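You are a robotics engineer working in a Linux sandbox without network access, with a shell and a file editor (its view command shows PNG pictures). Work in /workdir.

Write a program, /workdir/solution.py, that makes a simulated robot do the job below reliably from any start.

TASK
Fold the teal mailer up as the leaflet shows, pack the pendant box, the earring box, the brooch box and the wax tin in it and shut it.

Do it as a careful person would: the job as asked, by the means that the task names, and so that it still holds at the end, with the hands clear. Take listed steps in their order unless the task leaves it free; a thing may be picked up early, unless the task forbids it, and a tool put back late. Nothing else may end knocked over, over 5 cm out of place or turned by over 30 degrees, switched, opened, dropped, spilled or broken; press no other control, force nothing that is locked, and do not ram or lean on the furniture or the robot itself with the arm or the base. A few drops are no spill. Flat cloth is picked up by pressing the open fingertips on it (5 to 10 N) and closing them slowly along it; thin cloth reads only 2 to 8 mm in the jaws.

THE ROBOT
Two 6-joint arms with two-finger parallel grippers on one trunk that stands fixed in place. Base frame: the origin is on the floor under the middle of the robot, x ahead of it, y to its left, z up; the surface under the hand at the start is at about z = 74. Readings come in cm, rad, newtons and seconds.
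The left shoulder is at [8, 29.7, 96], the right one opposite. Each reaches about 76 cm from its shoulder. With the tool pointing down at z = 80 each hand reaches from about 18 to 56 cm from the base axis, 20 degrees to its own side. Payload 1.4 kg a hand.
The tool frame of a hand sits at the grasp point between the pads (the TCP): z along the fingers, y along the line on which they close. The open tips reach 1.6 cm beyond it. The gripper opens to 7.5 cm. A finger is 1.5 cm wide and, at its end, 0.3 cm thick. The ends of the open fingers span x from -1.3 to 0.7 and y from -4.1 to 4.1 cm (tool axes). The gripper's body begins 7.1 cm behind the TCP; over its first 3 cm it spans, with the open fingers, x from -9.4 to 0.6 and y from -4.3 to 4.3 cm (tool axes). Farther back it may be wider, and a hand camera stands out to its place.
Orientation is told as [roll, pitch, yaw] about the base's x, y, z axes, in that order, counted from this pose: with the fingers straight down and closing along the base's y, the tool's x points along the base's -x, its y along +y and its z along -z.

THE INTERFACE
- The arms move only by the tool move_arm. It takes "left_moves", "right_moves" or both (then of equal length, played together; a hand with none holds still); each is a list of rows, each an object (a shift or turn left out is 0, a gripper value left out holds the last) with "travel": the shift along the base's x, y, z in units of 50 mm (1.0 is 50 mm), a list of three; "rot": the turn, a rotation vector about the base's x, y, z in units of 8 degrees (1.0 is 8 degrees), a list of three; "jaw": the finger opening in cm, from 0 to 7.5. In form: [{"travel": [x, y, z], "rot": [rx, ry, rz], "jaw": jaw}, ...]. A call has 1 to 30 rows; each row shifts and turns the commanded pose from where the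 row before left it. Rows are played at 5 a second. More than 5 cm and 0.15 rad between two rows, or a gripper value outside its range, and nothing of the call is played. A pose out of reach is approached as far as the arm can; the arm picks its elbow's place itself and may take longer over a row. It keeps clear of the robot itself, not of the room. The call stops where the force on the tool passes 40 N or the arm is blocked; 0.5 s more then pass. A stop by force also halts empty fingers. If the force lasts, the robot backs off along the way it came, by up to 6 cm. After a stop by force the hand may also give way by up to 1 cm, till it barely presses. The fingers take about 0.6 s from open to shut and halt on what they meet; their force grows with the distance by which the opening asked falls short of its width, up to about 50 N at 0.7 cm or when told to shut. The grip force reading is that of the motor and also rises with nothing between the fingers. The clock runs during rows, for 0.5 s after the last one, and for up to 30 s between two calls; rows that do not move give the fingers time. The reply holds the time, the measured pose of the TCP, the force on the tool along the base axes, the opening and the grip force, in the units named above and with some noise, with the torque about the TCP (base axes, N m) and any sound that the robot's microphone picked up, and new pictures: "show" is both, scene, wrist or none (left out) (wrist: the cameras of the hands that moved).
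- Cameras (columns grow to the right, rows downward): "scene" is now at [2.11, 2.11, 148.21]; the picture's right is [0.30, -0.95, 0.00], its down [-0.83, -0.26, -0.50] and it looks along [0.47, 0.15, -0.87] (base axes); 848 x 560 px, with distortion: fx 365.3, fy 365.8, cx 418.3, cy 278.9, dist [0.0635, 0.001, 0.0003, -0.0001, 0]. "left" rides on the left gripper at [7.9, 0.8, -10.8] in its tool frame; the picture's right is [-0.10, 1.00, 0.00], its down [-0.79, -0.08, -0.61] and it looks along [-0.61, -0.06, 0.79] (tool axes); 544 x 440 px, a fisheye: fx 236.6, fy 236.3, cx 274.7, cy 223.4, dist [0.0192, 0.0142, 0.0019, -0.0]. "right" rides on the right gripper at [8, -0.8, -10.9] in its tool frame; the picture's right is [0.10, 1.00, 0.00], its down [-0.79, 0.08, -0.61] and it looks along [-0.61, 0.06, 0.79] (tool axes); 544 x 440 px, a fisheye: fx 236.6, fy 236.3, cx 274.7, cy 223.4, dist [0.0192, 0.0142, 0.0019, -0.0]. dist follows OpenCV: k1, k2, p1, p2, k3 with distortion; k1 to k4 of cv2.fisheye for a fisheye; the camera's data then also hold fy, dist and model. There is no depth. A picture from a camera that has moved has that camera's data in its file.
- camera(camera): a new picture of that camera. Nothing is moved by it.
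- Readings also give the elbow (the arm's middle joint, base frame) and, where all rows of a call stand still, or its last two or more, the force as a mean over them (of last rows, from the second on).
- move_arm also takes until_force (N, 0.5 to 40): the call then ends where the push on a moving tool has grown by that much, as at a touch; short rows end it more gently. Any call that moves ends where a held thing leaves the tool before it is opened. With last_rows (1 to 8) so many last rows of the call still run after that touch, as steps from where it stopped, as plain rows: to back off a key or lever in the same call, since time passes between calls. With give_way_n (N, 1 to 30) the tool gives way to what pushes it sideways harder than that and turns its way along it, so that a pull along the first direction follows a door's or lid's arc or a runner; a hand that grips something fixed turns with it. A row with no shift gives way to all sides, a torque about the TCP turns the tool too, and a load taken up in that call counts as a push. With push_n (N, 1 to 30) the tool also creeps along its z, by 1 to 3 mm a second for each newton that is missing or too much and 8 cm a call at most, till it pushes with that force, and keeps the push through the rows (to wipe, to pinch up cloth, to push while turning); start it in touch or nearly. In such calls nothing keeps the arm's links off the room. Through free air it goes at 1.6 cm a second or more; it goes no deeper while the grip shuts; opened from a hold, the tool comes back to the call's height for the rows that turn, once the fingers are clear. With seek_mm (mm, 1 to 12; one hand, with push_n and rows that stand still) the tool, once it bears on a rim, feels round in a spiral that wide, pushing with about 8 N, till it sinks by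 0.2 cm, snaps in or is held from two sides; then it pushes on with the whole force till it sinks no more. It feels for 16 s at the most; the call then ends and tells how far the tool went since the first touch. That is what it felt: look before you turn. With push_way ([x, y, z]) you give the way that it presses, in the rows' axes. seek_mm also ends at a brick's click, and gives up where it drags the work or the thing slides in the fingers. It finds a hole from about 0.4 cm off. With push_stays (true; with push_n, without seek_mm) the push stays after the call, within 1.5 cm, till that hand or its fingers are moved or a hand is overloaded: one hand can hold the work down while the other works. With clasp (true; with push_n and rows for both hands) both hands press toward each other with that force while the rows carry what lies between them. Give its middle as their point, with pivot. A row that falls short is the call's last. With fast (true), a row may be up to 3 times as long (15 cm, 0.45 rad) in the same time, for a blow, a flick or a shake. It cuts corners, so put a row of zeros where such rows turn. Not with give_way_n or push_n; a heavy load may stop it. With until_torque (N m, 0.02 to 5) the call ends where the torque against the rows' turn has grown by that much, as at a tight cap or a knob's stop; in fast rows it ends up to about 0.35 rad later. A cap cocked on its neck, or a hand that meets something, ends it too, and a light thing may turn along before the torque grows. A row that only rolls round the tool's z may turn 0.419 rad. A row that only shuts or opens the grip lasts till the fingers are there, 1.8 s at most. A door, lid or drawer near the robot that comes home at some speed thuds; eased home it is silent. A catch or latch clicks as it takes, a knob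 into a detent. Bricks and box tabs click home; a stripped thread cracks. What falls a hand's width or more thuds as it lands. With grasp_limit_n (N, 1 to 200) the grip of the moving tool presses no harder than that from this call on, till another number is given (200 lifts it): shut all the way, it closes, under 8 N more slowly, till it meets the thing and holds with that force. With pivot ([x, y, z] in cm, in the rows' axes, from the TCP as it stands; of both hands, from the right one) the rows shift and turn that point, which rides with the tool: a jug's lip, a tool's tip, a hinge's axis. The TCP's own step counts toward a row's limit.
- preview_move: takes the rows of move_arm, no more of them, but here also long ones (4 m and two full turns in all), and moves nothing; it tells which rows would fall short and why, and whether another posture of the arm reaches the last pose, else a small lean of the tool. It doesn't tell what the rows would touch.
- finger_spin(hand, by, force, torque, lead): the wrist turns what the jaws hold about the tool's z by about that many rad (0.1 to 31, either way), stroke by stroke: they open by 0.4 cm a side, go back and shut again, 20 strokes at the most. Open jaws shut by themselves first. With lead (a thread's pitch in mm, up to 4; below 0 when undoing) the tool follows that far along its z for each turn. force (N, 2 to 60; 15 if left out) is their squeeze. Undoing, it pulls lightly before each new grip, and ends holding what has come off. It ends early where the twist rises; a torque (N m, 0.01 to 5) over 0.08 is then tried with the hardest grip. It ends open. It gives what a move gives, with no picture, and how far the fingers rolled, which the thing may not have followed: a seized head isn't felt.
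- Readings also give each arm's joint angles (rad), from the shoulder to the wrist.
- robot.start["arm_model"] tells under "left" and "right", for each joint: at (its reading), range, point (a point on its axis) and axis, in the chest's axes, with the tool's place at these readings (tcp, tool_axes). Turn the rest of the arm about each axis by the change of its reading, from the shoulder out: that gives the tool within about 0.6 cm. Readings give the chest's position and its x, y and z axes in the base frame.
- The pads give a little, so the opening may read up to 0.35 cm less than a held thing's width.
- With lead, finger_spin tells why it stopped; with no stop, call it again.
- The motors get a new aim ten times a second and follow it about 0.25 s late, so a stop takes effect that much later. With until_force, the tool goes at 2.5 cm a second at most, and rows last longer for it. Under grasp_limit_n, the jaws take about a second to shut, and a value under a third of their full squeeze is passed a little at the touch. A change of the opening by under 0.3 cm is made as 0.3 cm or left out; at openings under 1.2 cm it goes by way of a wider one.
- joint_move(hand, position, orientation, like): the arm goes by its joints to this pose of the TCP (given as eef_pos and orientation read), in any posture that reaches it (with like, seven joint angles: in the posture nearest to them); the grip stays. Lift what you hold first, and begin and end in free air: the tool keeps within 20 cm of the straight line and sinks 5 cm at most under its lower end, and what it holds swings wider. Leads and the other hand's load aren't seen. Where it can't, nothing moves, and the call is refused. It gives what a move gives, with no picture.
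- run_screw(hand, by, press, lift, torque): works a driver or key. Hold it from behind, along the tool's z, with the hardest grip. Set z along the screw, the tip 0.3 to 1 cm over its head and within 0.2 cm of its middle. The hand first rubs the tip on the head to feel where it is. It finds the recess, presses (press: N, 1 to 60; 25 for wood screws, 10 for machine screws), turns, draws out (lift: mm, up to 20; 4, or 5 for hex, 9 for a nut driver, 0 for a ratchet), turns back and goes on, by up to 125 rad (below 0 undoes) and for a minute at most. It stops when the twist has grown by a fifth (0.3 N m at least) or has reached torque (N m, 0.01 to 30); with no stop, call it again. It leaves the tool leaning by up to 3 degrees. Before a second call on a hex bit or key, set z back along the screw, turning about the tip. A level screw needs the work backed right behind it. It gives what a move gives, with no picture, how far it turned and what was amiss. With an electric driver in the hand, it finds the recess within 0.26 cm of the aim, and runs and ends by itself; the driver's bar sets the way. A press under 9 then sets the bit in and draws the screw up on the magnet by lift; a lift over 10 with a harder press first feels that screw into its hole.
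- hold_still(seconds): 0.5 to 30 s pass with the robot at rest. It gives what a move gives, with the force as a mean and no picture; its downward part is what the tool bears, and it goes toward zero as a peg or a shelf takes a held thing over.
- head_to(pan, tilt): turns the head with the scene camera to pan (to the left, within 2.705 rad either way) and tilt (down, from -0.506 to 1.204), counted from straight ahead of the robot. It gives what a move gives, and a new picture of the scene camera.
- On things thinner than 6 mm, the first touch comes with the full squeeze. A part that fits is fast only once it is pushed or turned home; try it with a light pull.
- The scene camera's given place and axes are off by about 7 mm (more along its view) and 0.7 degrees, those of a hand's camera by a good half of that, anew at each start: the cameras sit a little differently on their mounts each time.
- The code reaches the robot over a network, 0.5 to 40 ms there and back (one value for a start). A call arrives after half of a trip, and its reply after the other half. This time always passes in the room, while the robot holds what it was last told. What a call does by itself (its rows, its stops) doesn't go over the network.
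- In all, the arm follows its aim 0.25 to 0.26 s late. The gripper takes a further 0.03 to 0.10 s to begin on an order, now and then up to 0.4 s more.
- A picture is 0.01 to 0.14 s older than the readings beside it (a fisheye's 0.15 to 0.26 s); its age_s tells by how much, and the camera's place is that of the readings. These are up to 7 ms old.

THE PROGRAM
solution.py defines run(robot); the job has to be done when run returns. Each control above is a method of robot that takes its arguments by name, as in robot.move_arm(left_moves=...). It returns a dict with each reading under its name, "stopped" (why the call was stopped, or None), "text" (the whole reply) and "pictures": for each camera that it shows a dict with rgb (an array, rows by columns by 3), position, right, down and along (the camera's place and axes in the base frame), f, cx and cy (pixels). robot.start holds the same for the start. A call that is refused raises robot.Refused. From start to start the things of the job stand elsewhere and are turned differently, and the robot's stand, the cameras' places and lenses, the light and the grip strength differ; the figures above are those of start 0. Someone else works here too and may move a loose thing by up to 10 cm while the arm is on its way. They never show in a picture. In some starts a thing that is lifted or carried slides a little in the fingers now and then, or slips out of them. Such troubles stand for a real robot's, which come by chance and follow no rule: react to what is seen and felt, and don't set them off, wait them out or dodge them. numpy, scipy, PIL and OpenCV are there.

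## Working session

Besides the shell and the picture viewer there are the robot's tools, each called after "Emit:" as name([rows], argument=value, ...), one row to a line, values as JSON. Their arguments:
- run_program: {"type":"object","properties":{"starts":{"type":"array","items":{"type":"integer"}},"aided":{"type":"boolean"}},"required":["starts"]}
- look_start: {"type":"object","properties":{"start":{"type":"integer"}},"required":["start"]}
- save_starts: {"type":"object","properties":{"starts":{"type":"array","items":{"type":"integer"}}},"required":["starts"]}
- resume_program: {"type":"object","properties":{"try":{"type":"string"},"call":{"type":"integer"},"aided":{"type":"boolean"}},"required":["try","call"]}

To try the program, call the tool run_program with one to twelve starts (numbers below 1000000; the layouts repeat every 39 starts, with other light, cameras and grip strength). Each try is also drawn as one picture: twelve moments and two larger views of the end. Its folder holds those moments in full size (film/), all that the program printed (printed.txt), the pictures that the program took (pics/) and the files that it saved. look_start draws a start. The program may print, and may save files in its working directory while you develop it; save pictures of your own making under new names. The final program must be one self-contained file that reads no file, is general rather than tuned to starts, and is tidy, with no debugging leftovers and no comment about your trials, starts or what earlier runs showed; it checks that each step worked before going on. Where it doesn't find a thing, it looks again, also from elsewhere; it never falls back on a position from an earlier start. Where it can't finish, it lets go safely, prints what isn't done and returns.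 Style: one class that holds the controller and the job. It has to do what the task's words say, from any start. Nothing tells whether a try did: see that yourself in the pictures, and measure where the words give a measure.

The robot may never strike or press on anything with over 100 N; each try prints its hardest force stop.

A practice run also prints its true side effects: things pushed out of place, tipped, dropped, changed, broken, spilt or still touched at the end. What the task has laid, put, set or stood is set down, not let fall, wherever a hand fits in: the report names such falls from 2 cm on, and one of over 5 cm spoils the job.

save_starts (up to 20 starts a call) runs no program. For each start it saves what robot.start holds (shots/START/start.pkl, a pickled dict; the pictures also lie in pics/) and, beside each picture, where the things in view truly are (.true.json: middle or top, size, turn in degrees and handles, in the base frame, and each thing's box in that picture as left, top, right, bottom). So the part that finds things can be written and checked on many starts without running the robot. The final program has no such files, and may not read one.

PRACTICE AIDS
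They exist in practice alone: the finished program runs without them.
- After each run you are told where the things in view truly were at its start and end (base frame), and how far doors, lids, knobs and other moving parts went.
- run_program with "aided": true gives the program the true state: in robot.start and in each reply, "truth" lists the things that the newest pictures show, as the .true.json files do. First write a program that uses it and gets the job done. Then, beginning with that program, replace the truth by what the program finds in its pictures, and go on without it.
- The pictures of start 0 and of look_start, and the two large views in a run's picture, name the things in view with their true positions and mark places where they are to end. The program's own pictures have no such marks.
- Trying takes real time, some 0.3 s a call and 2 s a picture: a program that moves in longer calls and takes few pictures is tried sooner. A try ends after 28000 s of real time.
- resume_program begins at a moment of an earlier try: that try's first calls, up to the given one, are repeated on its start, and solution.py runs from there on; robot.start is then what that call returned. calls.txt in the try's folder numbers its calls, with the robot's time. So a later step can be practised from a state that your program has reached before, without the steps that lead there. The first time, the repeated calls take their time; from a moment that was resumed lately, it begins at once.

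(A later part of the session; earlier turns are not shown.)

```bash
cd /workdir/dev; cat p3_cal.py p4_see.py
```

```text
    # ---- the cameras ----

    def eye(self, picture, flaws):
        """Where a picture was truly taken from, given the flaws of its camera and arm."""
        place, axes = picture['told']
        if picture['camera'] == 'scene':
            return place + axes @ flaws[:3], axes @ spin(np.radians(flaws[3:]))
        told_tcp, told_rot = picture['tool']
        tcp, rot = self.true_pose(picture['camera'], picture['joints'], flaws)
        return (tcp + rot @ (told_rot.T @ (place - told_tcp) + flaws[9:12]),
                rot @ spin(np.radians(flaws[12:])) @ told_rot.T @ axes)

    def snap(self, camera='scene'):
        """A new picture, with its viewpoint and with maps of how much each pixel looks like card and like wood."""
        picture = dict(self.robot.camera(camera=camera)['pictures'][camera], camera=camera)
        picture['told'] = (np.array(picture['position']),
                           upright(np.stack([picture['right'], picture['down'], picture['along']], 1)))
        if camera != 'scene':
            picture['joints'] = self.read_joints(camera)
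            picture['tool'] = self.forward(camera, picture['joints'])[:2]
        picture['eye'] = self.eye(picture, self.scene_flaws if camera == 'scene' else self.flaws[camera])
        return self.colour_maps(picture)

    @staticmethod
    def colour_maps(picture):
        sharp = picture['rgb'].astype(np.float32)
        r, g, b = cv2.split(cv2.GaussianBlur(sharp, (0, 0), 0.8))
        total = r + g + b + 25
        picture['teal'], picture['wood'] = ((g + b) / 2 - r) / total, (r - b) / total
        wood = picture['wood'] > 0.1
        ratio = np.median((g + b)[wood] / (r[wood] + 0.1)) if wood.any() else 1.3
        picture['card'] = sharp[..., 1] + sharp[..., 2] - ratio * sharp[..., 0]
        pixels = project(picture, grid(np.arange(36, 58, 0.5), np.arange(-38, 38, 0.5)))
        wood = np.vstack([sample(sharp, pixels)[sample(picture['wood'], pixels) > 0.08], [WOOD]])
        picture['balanced'] = sharp * (WOOD / np.median(wood, 0)).astype(np.float32)
        return picture

    @staticmethod
    def find_edges(picture, points, outward, reach, eye=None):
        """Looks for the step from card to table near each point. Gives its pixel, its normal and whether it is there."""
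        pixels = project(picture, points, eye)
        normals = project(picture, points + 0.05 * outward, eye) - pixels
        along = project(picture, points + 0.05 * np.cross([0, 0, 1], outward), eye) - pixels
        across = np.stack([along[:, 1], -along[:, 0]], 1) / np.linalg.norm(along, axis=1)[:, None]
        normals = across * np.sign((across * normals).sum(1))[:, None]
        offsets = np.arange(-reach - 4, reach + 4.01, 0.5)
        ray = pixels[:, None] + normals[:, None] * offsets[None, :, None]
        card, teal, wood = (sample(picture[key], ray) for key in ('card', 'teal', 'wood'))
        k = np.arange(8, len(offsets) - 8)
        level = (card[:, k - 5] + card[:, k - 6] + card[:, k - 7]) / 6
        step = ((teal[:, k - 5] > 0.13) & (teal[:, k - 8] > 0.13) & (teal[:, k + 5] < 0.1) & (wood[:, k + 8] > 0.06)
                & (card[:, k] >= level) & (card[:, k + 1] < level))
        found = np.where(step, offsets[k] + 0.5 * (card[:, k] - level) / np.maximum(card[:, k] - card[:, k + 1], 1e-6), 1e3)
        found = found[np.arange(len(points)), np.abs(found).argmin(1)]
        return pixels + normals * found[:, None], normals, found < 1e2

    def fit_flat(self, picture, place, free_eye=False, reaches=(12, 6, 3, 2)):
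        """Fits the flat mailer's outline, by its place or by the viewpoint. Gives the place and the edges seen."""
        flat, outward = EDGE_POINT[EDGE_CUT] + [0, 0, CARD], EDGE_NORMAL[EDGE_CUT]

        def pose(x):
            eye = (picture['eye'][0] + x[:3], spin(x[3:] / 20) @ picture['eye'][1]) if free_eye else picture['eye']
            return frame(place if free_eye else place + x * [1, 1, 3]), eye

        def misfit(x):
            (rot, origin), eye = pose(x)
            miss = ((project(picture, flat[seen] @ rot.T + origin, eye) - pixels[seen]) * normals[seen]).sum(1)
            return np.r_[miss, (x - guess) * 0.05 * reach]

        guess = np.zeros(6 if free_eye else 3)
        for reach in reaches:
            (rot, origin), eye = pose(guess)
            pixels, normals, seen = self.find_edges(picture, flat @ rot.T + origin, outward @ rot.T, reach, eye)
            fit = least_squares(misfit, guess, loss='cauchy', f_scale=max(0.4, reach / 4), max_nfev=15)
            guess = fit.x
        seen[seen] = np.abs(fit.fun[:-len(guess)]) < 1.2
        return place if free_eye else place + guess * [1, 1, 3], (flat[seen], pixels[seen], normals[seen])

    def find_flat(self, picture):
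        """The flat mailer's place, wherever it lies, or None."""
        grid = np.stack(np.meshgrid(np.arange(-15, 110, 0.5), np.arange(-70, 70, 0.5), [TABLE]), -1)[:, :, 0]
        pixels = project(picture, grid)
        view = (sample(picture['teal'], pixels) > 0.13) * 1.0 - (sample(picture['wood'], pixels) > 0.08)
        matches = []
        for turn in range(-180, 180, 5):
            shape = np.zeros((113, 113), np.uint8)
            for _, _, _, outline in PANELS.values():
                cv2.fillPoly(shape, [np.round(outline @ rz(turn)[:2, :2].T * 2 + 56).astype(np.int32)], 1)
            pattern = 2.0 * shape - cv2.dilate(shape, np.ones((7, 7), np.uint8))
            score = cv2.matchTemplate(view.astype(np.float32), pattern.astype(np.float32), cv2.TM_CCORR)
            _, best, _, (i, j) = cv2.minMaxLoc(score)
            matches.append((best / np.abs(pattern).sum(), *grid[j + 56, i + 56, :2], turn))
        score, *place = max(matches)
        place, edges = self.fit_flat(picture, np.array(place))
        return place if score > 0.5 and len(edges[0]) > 60 else None

    @staticmethod
    def find_fingertips(pictures):
        """The pixel where the shut fingers end: they are the one thing that is dark in every picture."""
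        light = cv2.GaussianBlur(np.max([p['rgb'].max(2) for p in pictures], 0).astype(np.float32), (0, 0), 0.6)
        tcp, rot = pictures[0]['tool']
        column, row = project(pictures[0], tcp + rot @ [0.7, 0, 1.6], pictures[0]['told']).astype(int)
        patch = cv2.resize(light[row - 30:row + 40, column - 30:column + 30], None, fx=4, fy=4)
        rows, columns = np.nonzero(patch < (np.percentile(patch, 3) + np.percentile(patch, 30)) / 2)
        end = rows < rows.min() + 12
        return np.array([column - 30 + (columns[end].mean() + 0.5) / 4 - 0.5, row - 30 + rows.min() / 4 - 0.5])

    def viewpoints(self, hand):
        """Poses in which the hand's camera has the mailer before it, with the hand turned in different ways."""
        rot, origin = frame(self.place)
        middle = origin + rot @ [4, 0, 0]
        poses = []
        for out, ahead, turn, height in ((0, 0, 20, 12), (0, 35, 0, 7), (45, 20, 0, 7), (35, 0, -40, 12),
                                         (40, 0, -90, 8), (10, 30, -80, 8), (-10, 10, -40, 7)):
            options = []
            for x in range(31, 50, 3):
                for y in range(-12, 28, 3):
                    tcp, axes = self.to_base(hand, [x, y, height], lean(out, ahead, turn), place=(0, 0, 0))[:2]
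                    camera, along = tcp + axes @ [8, 0, -11], axes @ [-0.45, 0, 0.89]
                    seen = camera + along * (camera[2] - TABLE) / max(-along[2], 0.4)
                    options.append((np.linalg.norm(seen - middle), tcp, axes))
            for _, tcp, axes in sorted(options, key=lambda option: option[0]):
                if self.inverse(hand, tcp, axes)[1] > 0.12:
                    poses.append((tcp, axes, 0, FREE))
                    break
        return poses

    def calibrate(self):
        """Finds the mailer, and from its outline in all cameras the flaws of the arms and cameras."""
        scene = self.snap()
        self.place = self.find_flat(scene)
        if self.place is None:
            return False
        views, tips = [], {}
        for hand in SIDE:
            pictures = []
            for pose in self.viewpoints(hand):
                self.travel(hand, pose, 7)
                self.wait(0.5)
                pictures.append(self.snap(hand))
            self.park(hand)
            tips[hand] = pictures[0], self.find_fingertips(pictures)
            views += [(p, self.fit_flat(p, self.place, True, (30, 20, 10, 5, 3, 2))[1]) for p in pictures]
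        again = self.find_flat(self.snap())
        views = [(p, edges) for p, edges in views if len(edges[0]) > 90]
        if again is None or np.abs(again - self.place).max() > 0.4 or any(
                sum(p['camera'] == hand for p, _ in views) < 4 for hand in SIDE):
            return False
        views.append((scene, self.fit_flat(scene, self.place, True)[1]))
        self.adjust(views, tips)
        return True

    def adjust(self, views, tips):
        arm_spread = [1.5, 1.5, 1.5, 2, 2, 4, 0.25, 0.25, 0.2, 0.5, 0.4, 0.6, 0.4, 0.4, 0.4]
        spread = np.r_[5, 5, 5, 0.7, 0.7, 1.2, 0.7, 0.7, 0.7, arm_spread, arm_spread]

        def split(x):
            x = x * spread
            return self.place + x[:3], {'scene': x[3:9], 'left': x[9:24], 'right': x[24:]}

        def misfit(x):
            place, flaws = split(x)
            rot, origin = frame(place)
            misses = [x]
            for picture, (points, pixels, normals) in views:
                eye = self.eye(picture, flaws[picture['camera']])
                weight = 2.0 if picture['camera'] == 'scene' else 0.25
                misses.append(weight * ((project(picture, points @ rot.T + origin, eye) - pixels) * normals).sum(1))
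            for hand, (picture, pixel) in tips.items():
                tcp, axes = self.true_pose(hand, picture['joints'], flaws[hand])
                misses.append(project(picture, tcp + axes @ [0.6, 0, 1.5], self.eye(picture, flaws[hand])) - pixel)
            return np.concatenate(misses)

        fit = least_squares(misfit, np.zeros(len(spread)), loss='soft_l1', f_scale=2, max_nfev=25)
        self.place, self.flaws = split(fit.x)
        self.scene_flaws = self.flaws.pop('scene')
        self.fit = fit


    # ---- looking ----

    def survey(self, picture):
        """Finds the table's near edge and its ends, and the foot of whatever stands behind the flat mailer."""
        xs, ys = np.arange(15, 100, 0.5), np.arange(-60, 60, 0.5)
        points = grid(xs, ys)
        redness, blueness, light = hues(sample(picture['balanced'], project(picture, points)), 0.5)
        wood = (blueness < -0.075) & (redness > 0) & (light > -1.2)
        rows = np.array([np.median(row[seen]) if seen.sum() > 30 else -9 for row, seen in zip(light, wood)])
        near = xs[(xs < 40) & (rows < np.median(rows[(xs > 38) & (xs < 52)]) - 0.25)].max(initial=xs[0])
        grey = np.percentile(blueness[(xs > near + 2) & (xs < 85)], 20, axis=0) > -0.11
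        self.table = (near, ys[grey & (ys < -32)].max(initial=ys[0]), ys[grey & (ys > 32)].min(initial=ys[-1]))
        card = cKDTree(card_points(self.angles, self.place)).query(points)[0]
        blocked = ~wood & (card > 1) & (xs > near + 5)[:, None]
        blocked = cv2.morphologyEx(blocked.astype(np.uint8), cv2.MORPH_OPEN, np.ones((21, 15), np.uint8))
        blocked[-1] = 1
        self.leaflet = points[blocked.argmax(0) - 2, np.arange(len(ys))][np.abs(ys) < 38][::2]

    def beyond(self, y):
        """The x up to which the table is free."""
        return np.interp(y, self.leaflet[:, 1], self.leaflet[:, 0])

    def find_thing(self, picture, name, near, within):
        """A thing's spot, at most that far from a place, or None."""
        height = THINGS[name][2]
        span = np.arange(-within - 7, within + 7, 0.4)
        points = grid(span + near[0], span + near[1], height)
        seen = np.dstack(hues(sample(picture['balanced'], project(picture, points)), 1.5))
        seen[..., :2] *= np.exp(0.6 * np.maximum(seen[..., 2:], -0.6))      # the cameras show bright colours paler
        like = np.exp(-0.5 * (((seen - HUES[name]) / [0.055, 0.04, 0.45])**2).sum(2))
        score = cv2.blur(like, (5, 5)) - 1.5 * cv2.blur(like, (33, 33))
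        x, y = points[..., 0], points[..., 1]
        far = self.beyond(y) if picture['camera'] == 'scene' or within < 10 else self.leaflet[:, 0].min() - 4
        score[(x < self.table[0]) | (x > far - 1) | (y < self.table[1]) | (y > self.table[2])] = 0
        score[np.hypot(x - near[0], y - near[1]) > within] = 0
        if score.max() < (0.3 if within > 10 else 0.12):
            return None
        x, y, _ = points.reshape(-1, 3)[score.argmax()]
        floor = CARD if self.inside([x, y]) else 0
        part = window(project(picture, grid([x - 3.6, x + 3.6], [y - 3.6, y + 3.6], 1)), picture, 2)
        seen = cv2.GaussianBlur(picture['balanced'][part], (0, 0), 0.6).reshape(-1, 3) @ [[1, 0, 0.2], [-1, -1, 0.2], [0, 1, 0.2]]
        teal = np.clip(picture['teal'][part] / 0.3, 0, 1)

        def misfit(spot, lid=1):
            top, foot = (project(picture, outline(name, spot, floor + z)) for z in (height, 0))
            whole = paint(part, [cv2.convexHull(np.vstack([top, foot]).astype(np.float32))[:, 0]])
            regions = np.stack([lid * paint(part, [top]), whole, (1 - whole) * teal, np.ones_like(whole)], -1).reshape(-1, 4)
            return (regions @ np.linalg.lstsq(regions, seen, rcond=None)[0] - seen).ravel()

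        steps = np.array([0.15, 0.15, 4])
        fits = [refine(lambda spot: misfit(spot, 0), np.array([x, y, turn]), steps, (3, 2, 1)) for turn in range(0, 180, 30)]
        return refine(misfit, min(fits, key=lambda fit: fit[1])[0], steps, (1, 1))[0]

    def inside(self, spot):
        """Whether a spot lies over the mailer's floor."""
        rot, origin = frame(self.place)
        return (np.abs(([*spot[:2], TABLE] - origin) @ rot)[:2] < [5, 8]).all()

    def evidence(self, picture):
        """The part of a picture round the mailer, how much of each pixel there is teal, and whether it can be trusted."""
        redness, blueness, light = hues(picture['balanced'], 0.6)
        teal = np.clip((0.06 - redness) / 0.34, 0, 1)
        teal = 2 * teal / (1 + teal)        # the card is half as bright as the table, and so shows less in a mixed pixel
        lines = cv2.morphologyEx(redness, cv2.MORPH_TOPHAT, np.ones((5, 5)))
        lines = np.clip((lines - 1.5 * np.median(np.r_[lines[teal > 0.9], 0])) / 0.25, 0, 0.7)
        teal = np.minimum(teal, 1 - lines)
        card, anchor = card_points(self.angles, self.place), project(picture, [self.leaflet[:, 0].min(), 0, TABLE + 5])
        if picture['camera'] not in self.backdrop:
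            whole = tuple(slice(0, size) for size in teal.shape)
            drawn = draw_card(picture, whole, *lay_out(self.angles, self.place))
            other = (cv2.blur(teal, (3, 3)) > 0.55) & (cv2.dilate(drawn, np.ones((17, 17))) < 0.1)
            self.backdrop[picture['camera']] = cv2.dilate(other.astype(np.uint8), np.ones((9, 9))), anchor
        other, was = self.backdrop[picture['camera']]
        strange = (redness > -0.17) & ((light < -0.75) | (redness > 0.2) | (blueness > 0.03))
        strange = cv2.dilate(cv2.morphologyEx(strange.astype(np.uint8), cv2.MORPH_OPEN, np.ones((6, 6))), np.ones((7, 7)))
        if self.boxed:
            rot, origin = frame(self.place)
            contents = project(picture, np.array(list(product((-4.5, 4.8), (-7, 7), (0, 2.3)))) @ rot.T + origin)
            cv2.fillConvexPoly(strange, cv2.convexHull(contents.astype(np.int32)), 1)
        part = window(project(picture, np.vstack([card, card_points({}, self.place)])), picture, 45)
        return part, teal[part], (strange + np.roll(other, np.round(anchor - was).astype(int), (1, 0)) == 0)[part]

    def fit_card(self, pictures):
        """Fits the mailer's place, the offsets of the hands' pictures and the creases' angles. Tells whether they match."""
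        views = [(picture, *self.evidence(picture)) for picture in pictures]
        loose = ('back', 'lid', 'tuck', 'left wing', 'right wing') if self.boxed else CREASES
        expected = np.r_[self.place, self.offsets, [self.angles[name] for name in loose]]
        spread = np.r_[9, 9, 30, np.full(4, 3), np.full(len(loose), 30)]
        steps = np.r_[0.12, 0.12, 0.4, np.full(4, 0.5), [0.7 if name in ('back', 'lid') else 2.5 for name in loose]]

        def angles(x):
            return self.angles | dict(zip(loose, np.maximum(x[7:], 0)))

        def misfit(x):
            panels = lay_out(angles(x), x[:3])
            misses = [(draw_card(picture, part, *panels, offset) - teal)[trusted]
                      for (picture, part, teal, trusted), offset in zip(views, (0, x[3:5], x[5:7]))]
            return np.concatenate(misses + [3 * np.tanh((x - expected) / spread)])

        def scan(x, k, values):
            return min((np.r_[x[:k], value, x[k + 1:]] for value in (x[k], *values)), key=lambda trial: (misfit(trial)**2).sum())

        x = expected
        for _ in range(3):
            before = x
            for size, k in product((60, 20), range(3)):
                x = scan(x, k, x[k] + size * steps[k] * np.array([-1, -0.5, 0.5, 1]))
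            x[:7] = refine(lambda head: misfit(np.r_[head, x[7:]]), x[:7], steps[:7], (8, 4, 2))[0]
            for k in range(7, len(x)):
                x = scan(x, k, range(0, 100, 6))
            x, cost = refine(misfit, x, steps, (3, 1.5, 1))
            if (np.abs(x - before) < 4 * steps).all():
                break
        self.misfit = cost / sum((teal * trusted).sum() for _, _, teal, trusted in views)
        self.place = x[:3]
        if self.misfit < 0.15:
            self.offsets, self.angles = x[3:7], angles(x)
        return self.misfit < 0.15

    def look(self):
        """Looks at the mailer and the things with all cameras. The hands are parked."""
        for _ in range(4):
            self.wait(0.5)
            pictures = [self.snap(camera) for camera in ('scene', *SIDE)]
            if self.fit_card(pictures):
                break
        else:
            raise Trouble('the mailer cannot be made out')
        if not self.packed:
            self.things = {}
            for picture in pictures:
                self.notice(picture)

    def notice(self, picture):
        """Looks for the things that are still missing: a hand's camera is trusted only for the table right before it."""
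        place, axes = picture['eye']
        middle = place + axes[:, 2] * (TABLE - place[2]) / min(axes[2, 2], -0.5)
        for name in THINGS.keys() - self.things.keys():
            if (spot := self.find_thing(picture, name, middle, 70 if picture['camera'] == 'scene' else 22)) is not None:
                self.things[name] = spot

    def search(self):
        """Looks for missing things from other places over the table."""
        for hand, (x, y, turn) in product(SIDE, ((28, 16, 0), (46, 28, -35), (36, 36, 50))):
            if len(self.things) < len(THINGS):
                self.travel(hand, self.to_base(hand, [x, y, 22], rz(turn) @ lean(0, 15), 7.5, place=(0, 0, 0)), 22)
                self.wait(0.5)
                self.notice(self.snap(hand))
                self.notice(self.snap())
                self.park(hand)
```

```bash
cd /workdir/dev; cat p5_move.py p6_fold.py
```

```text
    # ---- shifting the mailer ----

    def obstacles(self, but=None):
        """Points on the leaflet, on a wall at the table's ends and on the things that lie about."""
        points = [self.leaflet + [0, 0, z] for z in range(0, 21, 3)]
        points += [grid(np.arange(15, 80, 2), self.table[1:], z).reshape(-1, 3) for z in range(0, 31, 3)]
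        for name, spot in self.things.items():
            if name != but:
                corners = outline(name, spot, THINGS[name][2])
                points += [corners + (np.roll(corners, 1, 0) - corners) * k for k in (0, 0.25, 0.5, 0.75)]
        return np.vstack(points)

    def raised(self, place):
        """Points on the edges of the card that stand off the table."""
        card = card_points(self.angles, place)
        return card[card[:, 2] > TABLE + 0.6]

    def can_reach(self, hand, pose, obstacles, margin=1.2, bend=0.55):
        """Whether a hand gets into a pose, clear of obstacles and with its elbow still bent that far."""
        if (np.linalg.norm(pose[0] - 20 * pose[1][:, 2] - self.arm[hand]['point'][1]) > 58
                or grazes(pose, obstacles, margin) or grazes(pose, PLATE, margin + 0.6)):
            return False
        q, spare = self.inverse(hand, *pose[:2])
        return spare > 0.06 and q[2] > bend

    def is_doubted(self, spot, within):
        return any(np.hypot(*(doubted[:2] - spot[:2])) < within for doubted in self.doubted)

    def pushes(self, goal):
        """Pushes at the card's edges, the most useful first: the fingertip's way, and where the mailer ends."""
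        def room(at, turn):
            x, y = ((card[::3, :2] - middle) @ rz(turn)[:2, :2].T + at).T
            return min(1.5, foot.query(np.c_[x, y])[0].min(), (np.minimum(self.beyond(y - 1), self.beyond(y + 1)) - x).min())

        card = card_points(self.angles, (0, 0, 0)) - [0, 0, TABLE]
        middle = card[:, :2].mean(0)
        radius = 0.9 * np.sqrt(((card[:, :2] - middle)**2).sum(1).mean())
        low = EDGE_CUT & (card[:, 2] < 0.5)
        rim, outward = card[low, :2], EDGE_NORMAL[low, :2]
        roomy = cKDTree(card[:, :2]).query(rim + 1.2 * outward)[0] > 1.1
        beside = [cKDTree(rim).query(rim + side * outward[:, ::-1] * [1, -1])[0] < 0.3 for side in (-1, 1)]
        foot = cKDTree(np.unique(self.obstacles()[:, :2], axis=0))
        start, target = (rz(place[2])[:2, :2] @ middle + place[:2] for place in (self.place, goal))
        first, options = room(start, self.place[2]), []
        for (point, normal), slant in product(zip(*(a[roomy & beside[0] & beside[1]][::3] for a in (rim, outward))), (-12, 0, 12)):
            force, arm = -rz(slant)[:2, :2] @ normal, point - middle
            rate = np.degrees(arm[0] * force[1] - arm[1] * force[0]) / radius**2
            at, turn, crowding = start, self.place[2], 0
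            way = [at + rz(turn)[:2, :2] @ (arm + k * normal) for k in (1.2, 0.3)]
            for _ in range(min(14, int(45 / (0.7 * abs(rate) + 1e-3)))):
                at, turn = at + 0.7 * rz(turn + 0.35 * rate)[:2, :2] @ force, turn + 0.7 * rate
                axes, free = rz(turn)[:2, :2], room(at, turn)
                way, crowding = way + [at + axes @ (arm + 0.3 * normal)], max(crowding, first - free)
                miss = np.hypot(np.linalg.norm(at - target), radius * np.radians(wrap(turn - goal[2])))
                if (min(way[0][0], way[-1][0]) > max(self.table[0] + 1, 21) and at[0] > min(self.table[0] + 8, start[0])
                        and not self.is_doubted(way[0], 0.6)):
                    options.append((miss + 4 * crowding - free, np.array(way), np.r_[at - axes @ middle, turn]))
        return [option[1:] for option in sorted(options, key=lambda option: option[0])]

    def pusher(self, way, end):
        """A hand and its poses for drawing a fingertip along a way on the table, or None.

        The fingers trail the wrist, since a fingertip that points ahead jams on the table.
        """
        obstacles, raised = self.obstacles(), (self.raised(self.place), self.raised(end))
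        heading = np.r_[way[-1] - way[1], 0] / np.linalg.norm(way[-1] - way[1])
        for hand in sorted(SIDE, key=lambda hand: -SIDE[hand] * way[:, 1].mean()):
            away = np.r_[way.mean(0) - self.arm[hand]['point'][0][:2], 0]
            bearing = np.degrees(np.arctan2(away[1], away[0]))
            for back, turn in product((0, 15, 28, 38), (0, 35, -35)):
                tilt = 12 * heading - back * away / np.linalg.norm(away)
                axes = spin(np.radians(np.cross([0, 0, 1], tilt))) @ rz(bearing + turn) @ DOWN
                poses = [(np.r_[point, TABLE - 0.05] - axes @ lowest(axes), axes, 0, FREE) for point in way]
                if (tilt @ heading > 6 and np.linalg.norm(tilt) < 42 and not any(grazes(poses[k], raised[k], 1.5) for k in (0, -1))
                        and all(self.can_reach(hand, poses[k], obstacles) for k in (0, -1))):
                    return hand, poses
        return None

    def shove(self):
        """Gives the mailer one push toward its place."""
        for way, end in self.pushes(self.goal())[:600]:
            if (found := self.pusher(way, end)):
                hand, poses = found
                self.doubted = self.doubted[-1:] + [way[0]]
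                self.travel(hand, (poses[0][0] + [0, 0, 1], *poses[0][1:]), 8)
                self.follow(hand, poses + [(poses[-2][0] + [0, 0, 1], *poses[-1][1:])], 0.7)
                self.place = end
                return
        raise Trouble('no hand reaches an edge to push at')

    def on_front(self, hand, jaw=0, tip=0, down=0):
        """The pose with the jaws on the standing front wall, with the mailer's other side tipped up by that angle."""
        wall, pivot = self.angles['front'], np.array([0, 20, 0])
        point, axes = np.array([-5.15 - 3.2 * cos(wall), 3.4, 0.15 + 3.2 * sin(wall)]), ry(wall - 90) @ lean(28, 0, -90)
        return self.to_base(hand, pivot + rx(-tip) @ (point - pivot), rx(-tip) @ axes, jaw, [0, 0, -down], [0.7, 0, 1.6])

    def hold_front(self, hand):
        self.travel(hand, self.on_front(hand, 3), 9)
        self.follow(hand, [self.on_front(hand)] * 6, grasp_limit_n=30)

    def drag(self):
        """Takes the mailer by its front wall and draws it onto the bench."""
        hand = 'left' if self.place[1] > 0 else 'right'
        self.hold_front(hand)
        self.place = BENCH.copy()
        self.follow(hand, [self.on_front(hand)], 0.6)

    def stage(self):
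        """The lid's angle at this stage, and how near to the robot the mailer may lie for its next fold."""
        back = self.angles['back']
        back, nearest = (0, 29) if back < 30 else (38, 34) if back < 62 else (75, 40.5)
        return back, max(nearest, min(self.table[0] + 8, 40.6))

    def clearance(self, points):
        return (self.beyond(points[:, 1]) - points[:, 0]).min()

    def lid_room(self, place):
        """For each hand, how far it stays from the leaflet when it gets behind the lid. 3 is plenty."""
        back = self.stage()[0]
        rot, origin = frame(place)
        sweep = np.array([[24 - back / 20 if back < 62 else 0, v, 0] for v in range(12, 31, 2)])
        return {hand: min(3, self.clearance(sweep * [1, side, 1] @ rot.T + origin)) for hand, side in SIDE.items()}

    def goal(self):
        """The place nearest to the bench where the mailer and a hand behind it keep clear of the leaflet."""
        back, nearest = self.stage()
        places = product(np.arange(nearest + 1.5, 42.1 if back else 41.1, 0.5), (-1, 0, 1), (-3, 0, 3))
        for place in sorted(places, key=lambda place: np.linalg.norm((place - BENCH) * [1, 1.5, 0.6])):
            if min(max(self.lid_room(place).values()), self.clearance(card_points({'back': back}, place))) > 2:
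                return np.array(place, float)
        return np.array([nearest + 1.2, 0, 0])

    def lies_well(self):
        x, y, turn = self.place
        nearest = self.stage()[1]
        farthest = BENCH[0] + 1.5 if max(self.lid_room(self.place).values()) > 0.8 else nearest + 1.8
        slack = 1.5 if self.angles['front'] > 60 else 2.4
        return nearest < x < farthest and abs(y) < slack and abs(wrap(turn)) < 2.6 * slack

    # ---- folding ----

    def prise(self, hand):
        """Bends a wing of the flat lid up, so that a finger fits under it.

        One fingertip stands on the lid and the other on the table beyond the wing. The jaws nip the
        wing's edge and go on closing, while the hand rocks over the standing finger.
        """
        def rock(angle, gap, reach, jaw, height=CARD - 0.05, down=0, inward=0):
            return self.to_base(hand, [16.3, 12.13 - reach, height], rx(angle) @ lean(0, 35), jaw,
                                [0, -inward, -down], [0.7, -gap / 2, 1.6])

        def standing(push):
            return rock(start, 6.8, 6.3, 6.8, down=push)

        start, wing, self.prised = -5.5, 4.5, hand
        self.travel(hand, rock(start, 6.8, 6.3, 6.8, 1.6), 4)
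        push = self.bear(hand, standing, 22)
        axis = rz(self.place[2])[:, 0] * SIDE[hand]
        while start < 1.5 and axis @ self.reading[f'{hand}_wrist_torque'] > 0.3:        # all the load is on the outer finger
            start, push = start + 1, push + 1.5 + (22 - self.reading[f'{hand}_force'][2]) / 2
            self.follow(hand, [standing(push)])
        start += (0, -1.5, 1)[self.round % 3]
        self.follow(hand, [rock(start, 6.1, 6.2, wing - 0.3, down=push + 1, inward=4)], 0.5, grasp_limit_n=7.5)
        gap, poses = max(wing + 0.5, self.reading[f'{hand}_finger_gap'] - 0.6), []
        for angle in np.linspace(start + 2.5, 24, 4):
            reach = wing + gap * cos(angle) - np.sqrt(wing**2 - (gap * sin(angle))**2)
            poses.append(rock(angle, gap, reach, None, down=push + 1, inward=4))
        self.follow(hand, poses, 0.45)
        self.wait(0.5)
        self.angles[f'{hand} wing'] = 14 if self.reading[f'{hand}_finger_gap'] > wing else 5
        self.follow(hand, [rock(24, gap, reach, gap + 1.2, 0.6), rock(12, gap, reach, gap + 1.2, 2.5)], grasp_limit_n=200)

    def sweep(self, hand, behind, angles, finger=TIP, step=1.2):
        """Pushes a panel round its crease; behind gives the hand's stop for each angle."""
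        self.stroke(hand, [behind(angle) for angle in angles], step, finger)

    def raise_back(self, hand, start, far, rest):
        """Gets behind the lid, under its raised wing at first, and folds the back wall over that far, to stay at rest."""
        def behind(angle, v=None):
            v = v or np.interp(angle, [0, 10, 25], [8.7, 8.4, 6.5])
            flat = lean(np.interp(angle, [0, 15, 60, 120, 160], [65, 78, 78, 68, 55]), np.interp(angle, [0, 60, 140], [22, 16, 5]))
            axes = flat @ rz(np.interp(angle, [0, 20, 140], [0, 12, 100]))
            return [5.15 + 11.5 * cos(angle) + 0.15 * sin(angle), v, 0.25 + 11.5 * sin(angle)], axes

        finger = np.array([0.6, 3.75, 1.6])
        if far < 90:
            self.hold_down(OTHER[hand], 0, 6, lean(35, 0, -90), 20)
        else:
            self.hold_down(OTHER[hand], -2, 11, lean(40, 10), 21)
        self.reach(hand, *behind(start, 13.2), 7.5, 4, finger)
        way = [angle for angle in (5, 10, 17, 25, 40, 55, 70, 80, 95, 110, 125, 140, 148) if start < angle < far]
        self.sweep(hand, behind, [start, *way, far], finger)
        self.wait(5)
        self.sweep(hand, behind, np.linspace(far, rest - 8, 6), finger, 1.5)
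        self.angles['back'] = rest
        self.stroke(hand, [behind(rest - 8, 15)], 2, finger)

    def raise_front(self, hand):
        """Gets under the front wall while the other hand tips the mailer back, and folds it far over, so that it stays upright."""
        def tipping(angle):
            angle = self.angles['back'] - angle
            return [5.15 + 14.5 * cos(angle) - 0.4 * sin(angle), 4.5, 0.15 + 14.5 * sin(angle)], lean(30, 15, -90)

        def pressed(angle, force=3.3):
            reach = np.interp(angle, [0, 40, 90], [4.7, 4.5, 4.2])
            along, across = np.array([-cos(angle), 0, sin(angle)]), np.array([sin(angle), 0, cos(angle)])
            late = np.interp(angle, [20, 120], [0, 1])
            return ([-5.15, 2.5, 0.15] + reach * along - 0.3 * across, lean(12 + 10 * late, 29 + 19 * late, -90 - 15 * late),
                    0, force * across * np.interp(angle, [8, 30, 135, 145], [0, 1, 1, 1.8]))

        other, under = OTHER[hand], ([-8.7, 2.5, 0.7], pressed(55)[1])
        self.reach(hand, [-12, 2.5, 1], pressed(0)[1], 0, 4)
        if self.angles['front'] < 25:
            self.reach(other, *tipping(-14), 0, 12)
            self.sweep(other, tipping, [-5, 4, 13, 22], step=0.6)
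            self.stroke(hand, [under], 0.7)
        self.hold_down(other, 0.9, 2.8, lean(43, 8, -90), 23)
        self.stroke(hand, [under], 0.7)
        self.sweep(hand, pressed, [45, 65, 80, 95, 110, 125, 135, 145], step=0.8)
        self.wait(5)
        self.sweep(hand, lambda angle: pressed(angle, 0), [130, 110, 90, 70], step=1.2)
        self.angles['front'] = 78
        self.stroke(hand, [(pressed(70)[0] + [-1, 0, 3], pressed(70)[1])], 2)

    def fold_ear(self, hand, wall):
        """Folds an ear far in, so that it stays inside the side wall. A low push spares the wall's own crease."""
        ear, sign = f'{hand} {wall} ear', 1 if wall == 'back' else -1
        rot, shift = fold(self.angles)[wall]

        def pressed(angle, force=1.1, reach=None):
            reach = reach or np.interp(angle, [0, 60], [4.0, 3.7])
            along, across = np.array([0, cos(angle), sin(angle)]), np.array([0, -sin(angle), cos(angle)])
            late = np.interp(angle, [30, 120], [0, 1])
            axes = lean(45, 27 - 10 * late, -108 - 12 * late) if wall == 'back' else lean(42, 0, -90 + 20 * late)
            low = np.interp(angle, [60, 135], [1.6, 1.0])
            return (rot @ ([sign * (5.15 + low), 8.5, 0.15] + reach * along - 0.3 * across) + shift, axes,
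                    0, force * rot @ across * np.interp(angle, [0, 20], [0, 1]))

        self.hold_down(OTHER[hand], -0.3, 3, lean(42, 4, -90), 20, 9)
        self.reach(hand, *pressed(-15, 0, 7.5)[:3], 7)
        self.sweep(hand, pressed, [-25, 0, 20, 40, 60, 80, 100, 120, 134], step=0.8)
        self.wait(5)
        self.sweep(hand, lambda angle: pressed(angle, 0), [120, 100, 65])
        self.angles[ear] = 80
        self.stroke(hand, [(pressed(65)[0] + [0, 4, 2], pressed(65)[1])], 2)

    def hold_ears(self, hand):
        """Pins the mailer by the two ears of one side. Gives the poses that draw them together, which stands their walls up."""
        def pressing(push, gap=5.0):
            return self.to_base(hand, [0, 9.2, 3.7 + 0.3 * gap], rz(-3) @ lean(45, 0, 90), gap, [0, 0, -push], [-1.3, 0, 0.5])

        tcp, *rest = pressing(0)
        self.travel(hand, (tcp + [0, 0, 1.2], *rest), 8)
        push = self.bear(hand, pressing, 18)
        return [pressing(push, gap) for gap in np.repeat([4.4, 3.8, 3.2, 2.7, 2.2], 2)]

    def stands(self, hand):
        """Whether a side wall stands, with its inner wall rolled in."""
        outer, top, inner = (self.angles[f'{hand} {name}'] for name in ('outer', 'top', 'inner'))
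        return outer > 78 and outer + top + inner > 240

    def hold_for_side(self, hand):
        """Holds the mailer with the other hand: by that hand's side wall if it stands, else on the floor."""
        if self.stands(OTHER[hand]):
            self.hold_side(OTHER[hand])
        else:
            self.hold_down(OTHER[hand], 0, 3.5, lean(40, 4, -90), 20, 9)

    def lift_side(self, hand):
        """Gets under a side wall while the other hand tips the mailer, and stands it up, so that it stays half raised."""
        def stop(v, z, out=40, force=0.0, ahead=30):
            return [-0.7, v, z], lean(out, ahead), 0, [0, -force, 0]

        other = OTHER[hand]
        self.hold_front(other)
        self.reach(hand, *stop(22, 0.9, ahead=15)[:3], 7)
        self.follow(other, [self.on_front(other, tip=5)], 0.4)
        self.stroke(hand, [stop(21, 0.7, ahead=15), stop(19.1, 0.7, ahead=15)], 0.8)
        self.follow(other, [self.on_front(other), self.on_front(other, down=6)], 0.4)
        self.stroke(hand, [stop(19.0, 1.8, 42, 0.2, 15), stop(18.3, 4.0, 44, 0.4, 20), stop(16.5, 6.5, 44, 0.5),
                           stop(14, 8.5, 42, 0.5), stop(11, 9.6, 40, 0.5), stop(8, 9.7, 35, 0.5)], 0.8)
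        self.wait(3)
        self.stroke(hand, [stop(12, 9.6), stop(16, 8.5), stop(18, 9.5)], 1.5)
        self.angles.update({f'{hand} outer': 45, f'{hand} inner': 8})

    def crease_side(self, hand):
        """Breaks the crease at the outer wall's top, which the narrow strip beside it would otherwise leave straight."""
        def clamped(outer, inner, jaw=0, spare=0.35, force=0):
            along = np.array([0, cos(outer), sin(outer)])
            point = [-1.5, 8.83, 0.15] + 5.31 * along + spare * np.array([0, cos(inner), sin(inner)])
            return point, lean(90 - inner, 28), jaw, -force * along

        finger, outer = np.array([0.7, 0, 1.6]), self.angles[f'{hand} outer']
        inner = outer + self.angles[f'{hand} top'] + self.angles[f'{hand} inner']
        self.hold_for_side(hand)
        self.reach(hand, *clamped(outer, inner, 4, 7.5)[:3], 11, finger)
        self.stroke(hand, [clamped(outer, (outer + inner) / 2, 4)], 1.0, finger)
        self.stroke(hand, [clamped(outer, outer + 3)] * 2, 1, finger, grasp_limit_n=30)
        for stage in ((36, 70), (25, 95), (14, 115)):
            self.stroke(hand, [clamped(*stage, force=1.5)], 0.5, finger)
        self.wait(5)
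        self.stroke(hand, [clamped(30, 115), clamped(45, 115), clamped(58, 112)], 0.5, finger)
        self.wait(2)
        self.stroke(hand, [clamped(45, 103), clamped(33, 95), clamped(33, 95, 2.5), clamped(33, 95, 2.5), clamped(33, 97, 2.5, 7.5)],
                    1.0, finger, grasp_limit_n=200)
        self.angles.update({f'{hand} outer': 36, f'{hand} top': 48, f'{hand} inner': 10})

    def roll_side(self, hand):
        """One finger stands the outer wall up and backs it, while the other rolls the inner wall in until its tab clicks."""
        def backed(outer, out, gap, force, reach=4.3, down=0, jaw=None):
            along, across = np.array([0, cos(outer), sin(outer)]), np.array([0, -sin(outer), cos(outer)])
            return self.to_base(hand, [-0.9, 8.83, 0.15] + reach * along - 0.15 * across, lean(out, 33),
                                gap if jaw is None else jaw, force * across - [0, 0, down], [0.7, gap / 2, 1.6])

        clicks = self.clicks
        self.pressed.discard(hand)
        draw = self.hold_side(OTHER[hand]) if self.stands(OTHER[hand]) else self.hold_ears(OTHER[hand])
        self.travel(hand, backed(14, 55, 7.5, 0, 7.5), 11)
        self.follow(hand, [backed(20, 55, 7.5, 0, 4.6)], 1)
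        self.follow(hand, [backed(outer, 55 + outer / 18, 7.5, np.interp(outer, [30, 87], [0, 1.4])) for outer in (30, 45, 60, 75, 87)], 0.6)
        self.angles[f'{hand} outer'] = 87
        self.follow(hand, [backed(87, 60, gap, 1.4) for gap in (7, 6.5, 6, 5.5)], 0.3)
        self.follow(hand, [backed(87, 45, 5.5, 1.2), backed(87, 33, 5.2, 1)], 0.3)
        self.angles.update({f'{hand} top': 60, f'{hand} inner': 15})
        if draw:
            self.follow(OTHER[hand], draw)
            self.angles.update(front=90, back=90)
        self.follow(hand, [backed(87, *stop) for stop in ((22, 4.9, 0.8, 4.2, 1), (12, 4.6, 0.6, 4.0, 2), (3, 4.5, 0.5, 3.0, 3), (3, 4.4, 0.5, 2.0, 3),
                                                         (3, 4.2, 0.5, 1.0, 3), (3, 3.9, 0.5, 0.5, 3))], 0.3)
        self.follow(hand, [backed(90, 1, gap, 0.8, 0.6, 0, 0) for gap in (3, 2.2, 1.5, 1, 1, 1, 1, 1)], 0.5, grasp_limit_n=25)
        self.angles.update({f'{hand} {name}': 90 for name in ('outer', 'top', 'inner', 'front ear', 'back ear')})
        self.seat_tab(hand, clicks)

    def astride(self, hand, height, jaw, down=0, ahead=33, u=-0.9):
        """The pose with the jaws on both faces of a side wall."""
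        return self.to_base(hand, [u, 8.5, height], lean(0, ahead), jaw, [0, 0, -down], [0.7, 0, 1.6])

    def seat_tab(self, hand, clicks):
        """The tab still rides on the floor: grips the wall and draws it down into its slot, lower down if need be."""
        self.follow(hand, [self.astride(hand, 1, 1.4)] * 3, grasp_limit_n=200)
        for height, grip in ((4.2, 13), (3.2, 15), (2.2, 15)):
            self.follow(hand, [self.astride(hand, height, 1.4)] * 2, 0.6, grasp_limit_n=200)
            self.follow(hand, [self.astride(hand, height, 0)] * 6, grasp_limit_n=grip)
            if height > 4:
                self.let_go(OTHER[hand], 3)
                self.park(OTHER[hand])
            for down in (7, 10, 13, 16, 19):
                self.follow(hand, [self.astride(hand, height - down / 40, 0, down)] * 2)
                if self.clicks > clicks:
                    return
            self.follow(hand, [self.astride(hand, height - 0.4, 0)] + [self.astride(hand, height - 0.4, 1.4)] * 3, grasp_limit_n=200)
        self.let_go(hand, 7.5)

    def press_ridge(self, hand):
        """Presses a side wall's tab right home, with the fingers' slanted edges across its ridge."""
        def pressing(push):
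            return self.to_base(hand, [-1.6, 8.3, 5.7], rz(-5) @ lean(35, 0, 90), 3, [0, 0, -push], [-1.3, 0, 0.5])

        tcp, *rest = pressing(0)
        self.travel(hand, (tcp + [0, 0, 1.2], *rest), 8)
        self.bear(hand, pressing, 20)
        self.pressed.add(hand)

    def hold_side(self, hand):
        """Holds the mailer by a finished side wall."""
        self.travel(hand, self.astride(hand, 3.1, 3.5, 0, 45, -1.7), 8)
        self.follow(hand, [self.astride(hand, 3.1, 0, down, 45, -1.7) for down in (0, 0, 0, 0, 0, 0, 6)], grasp_limit_n=30)
```

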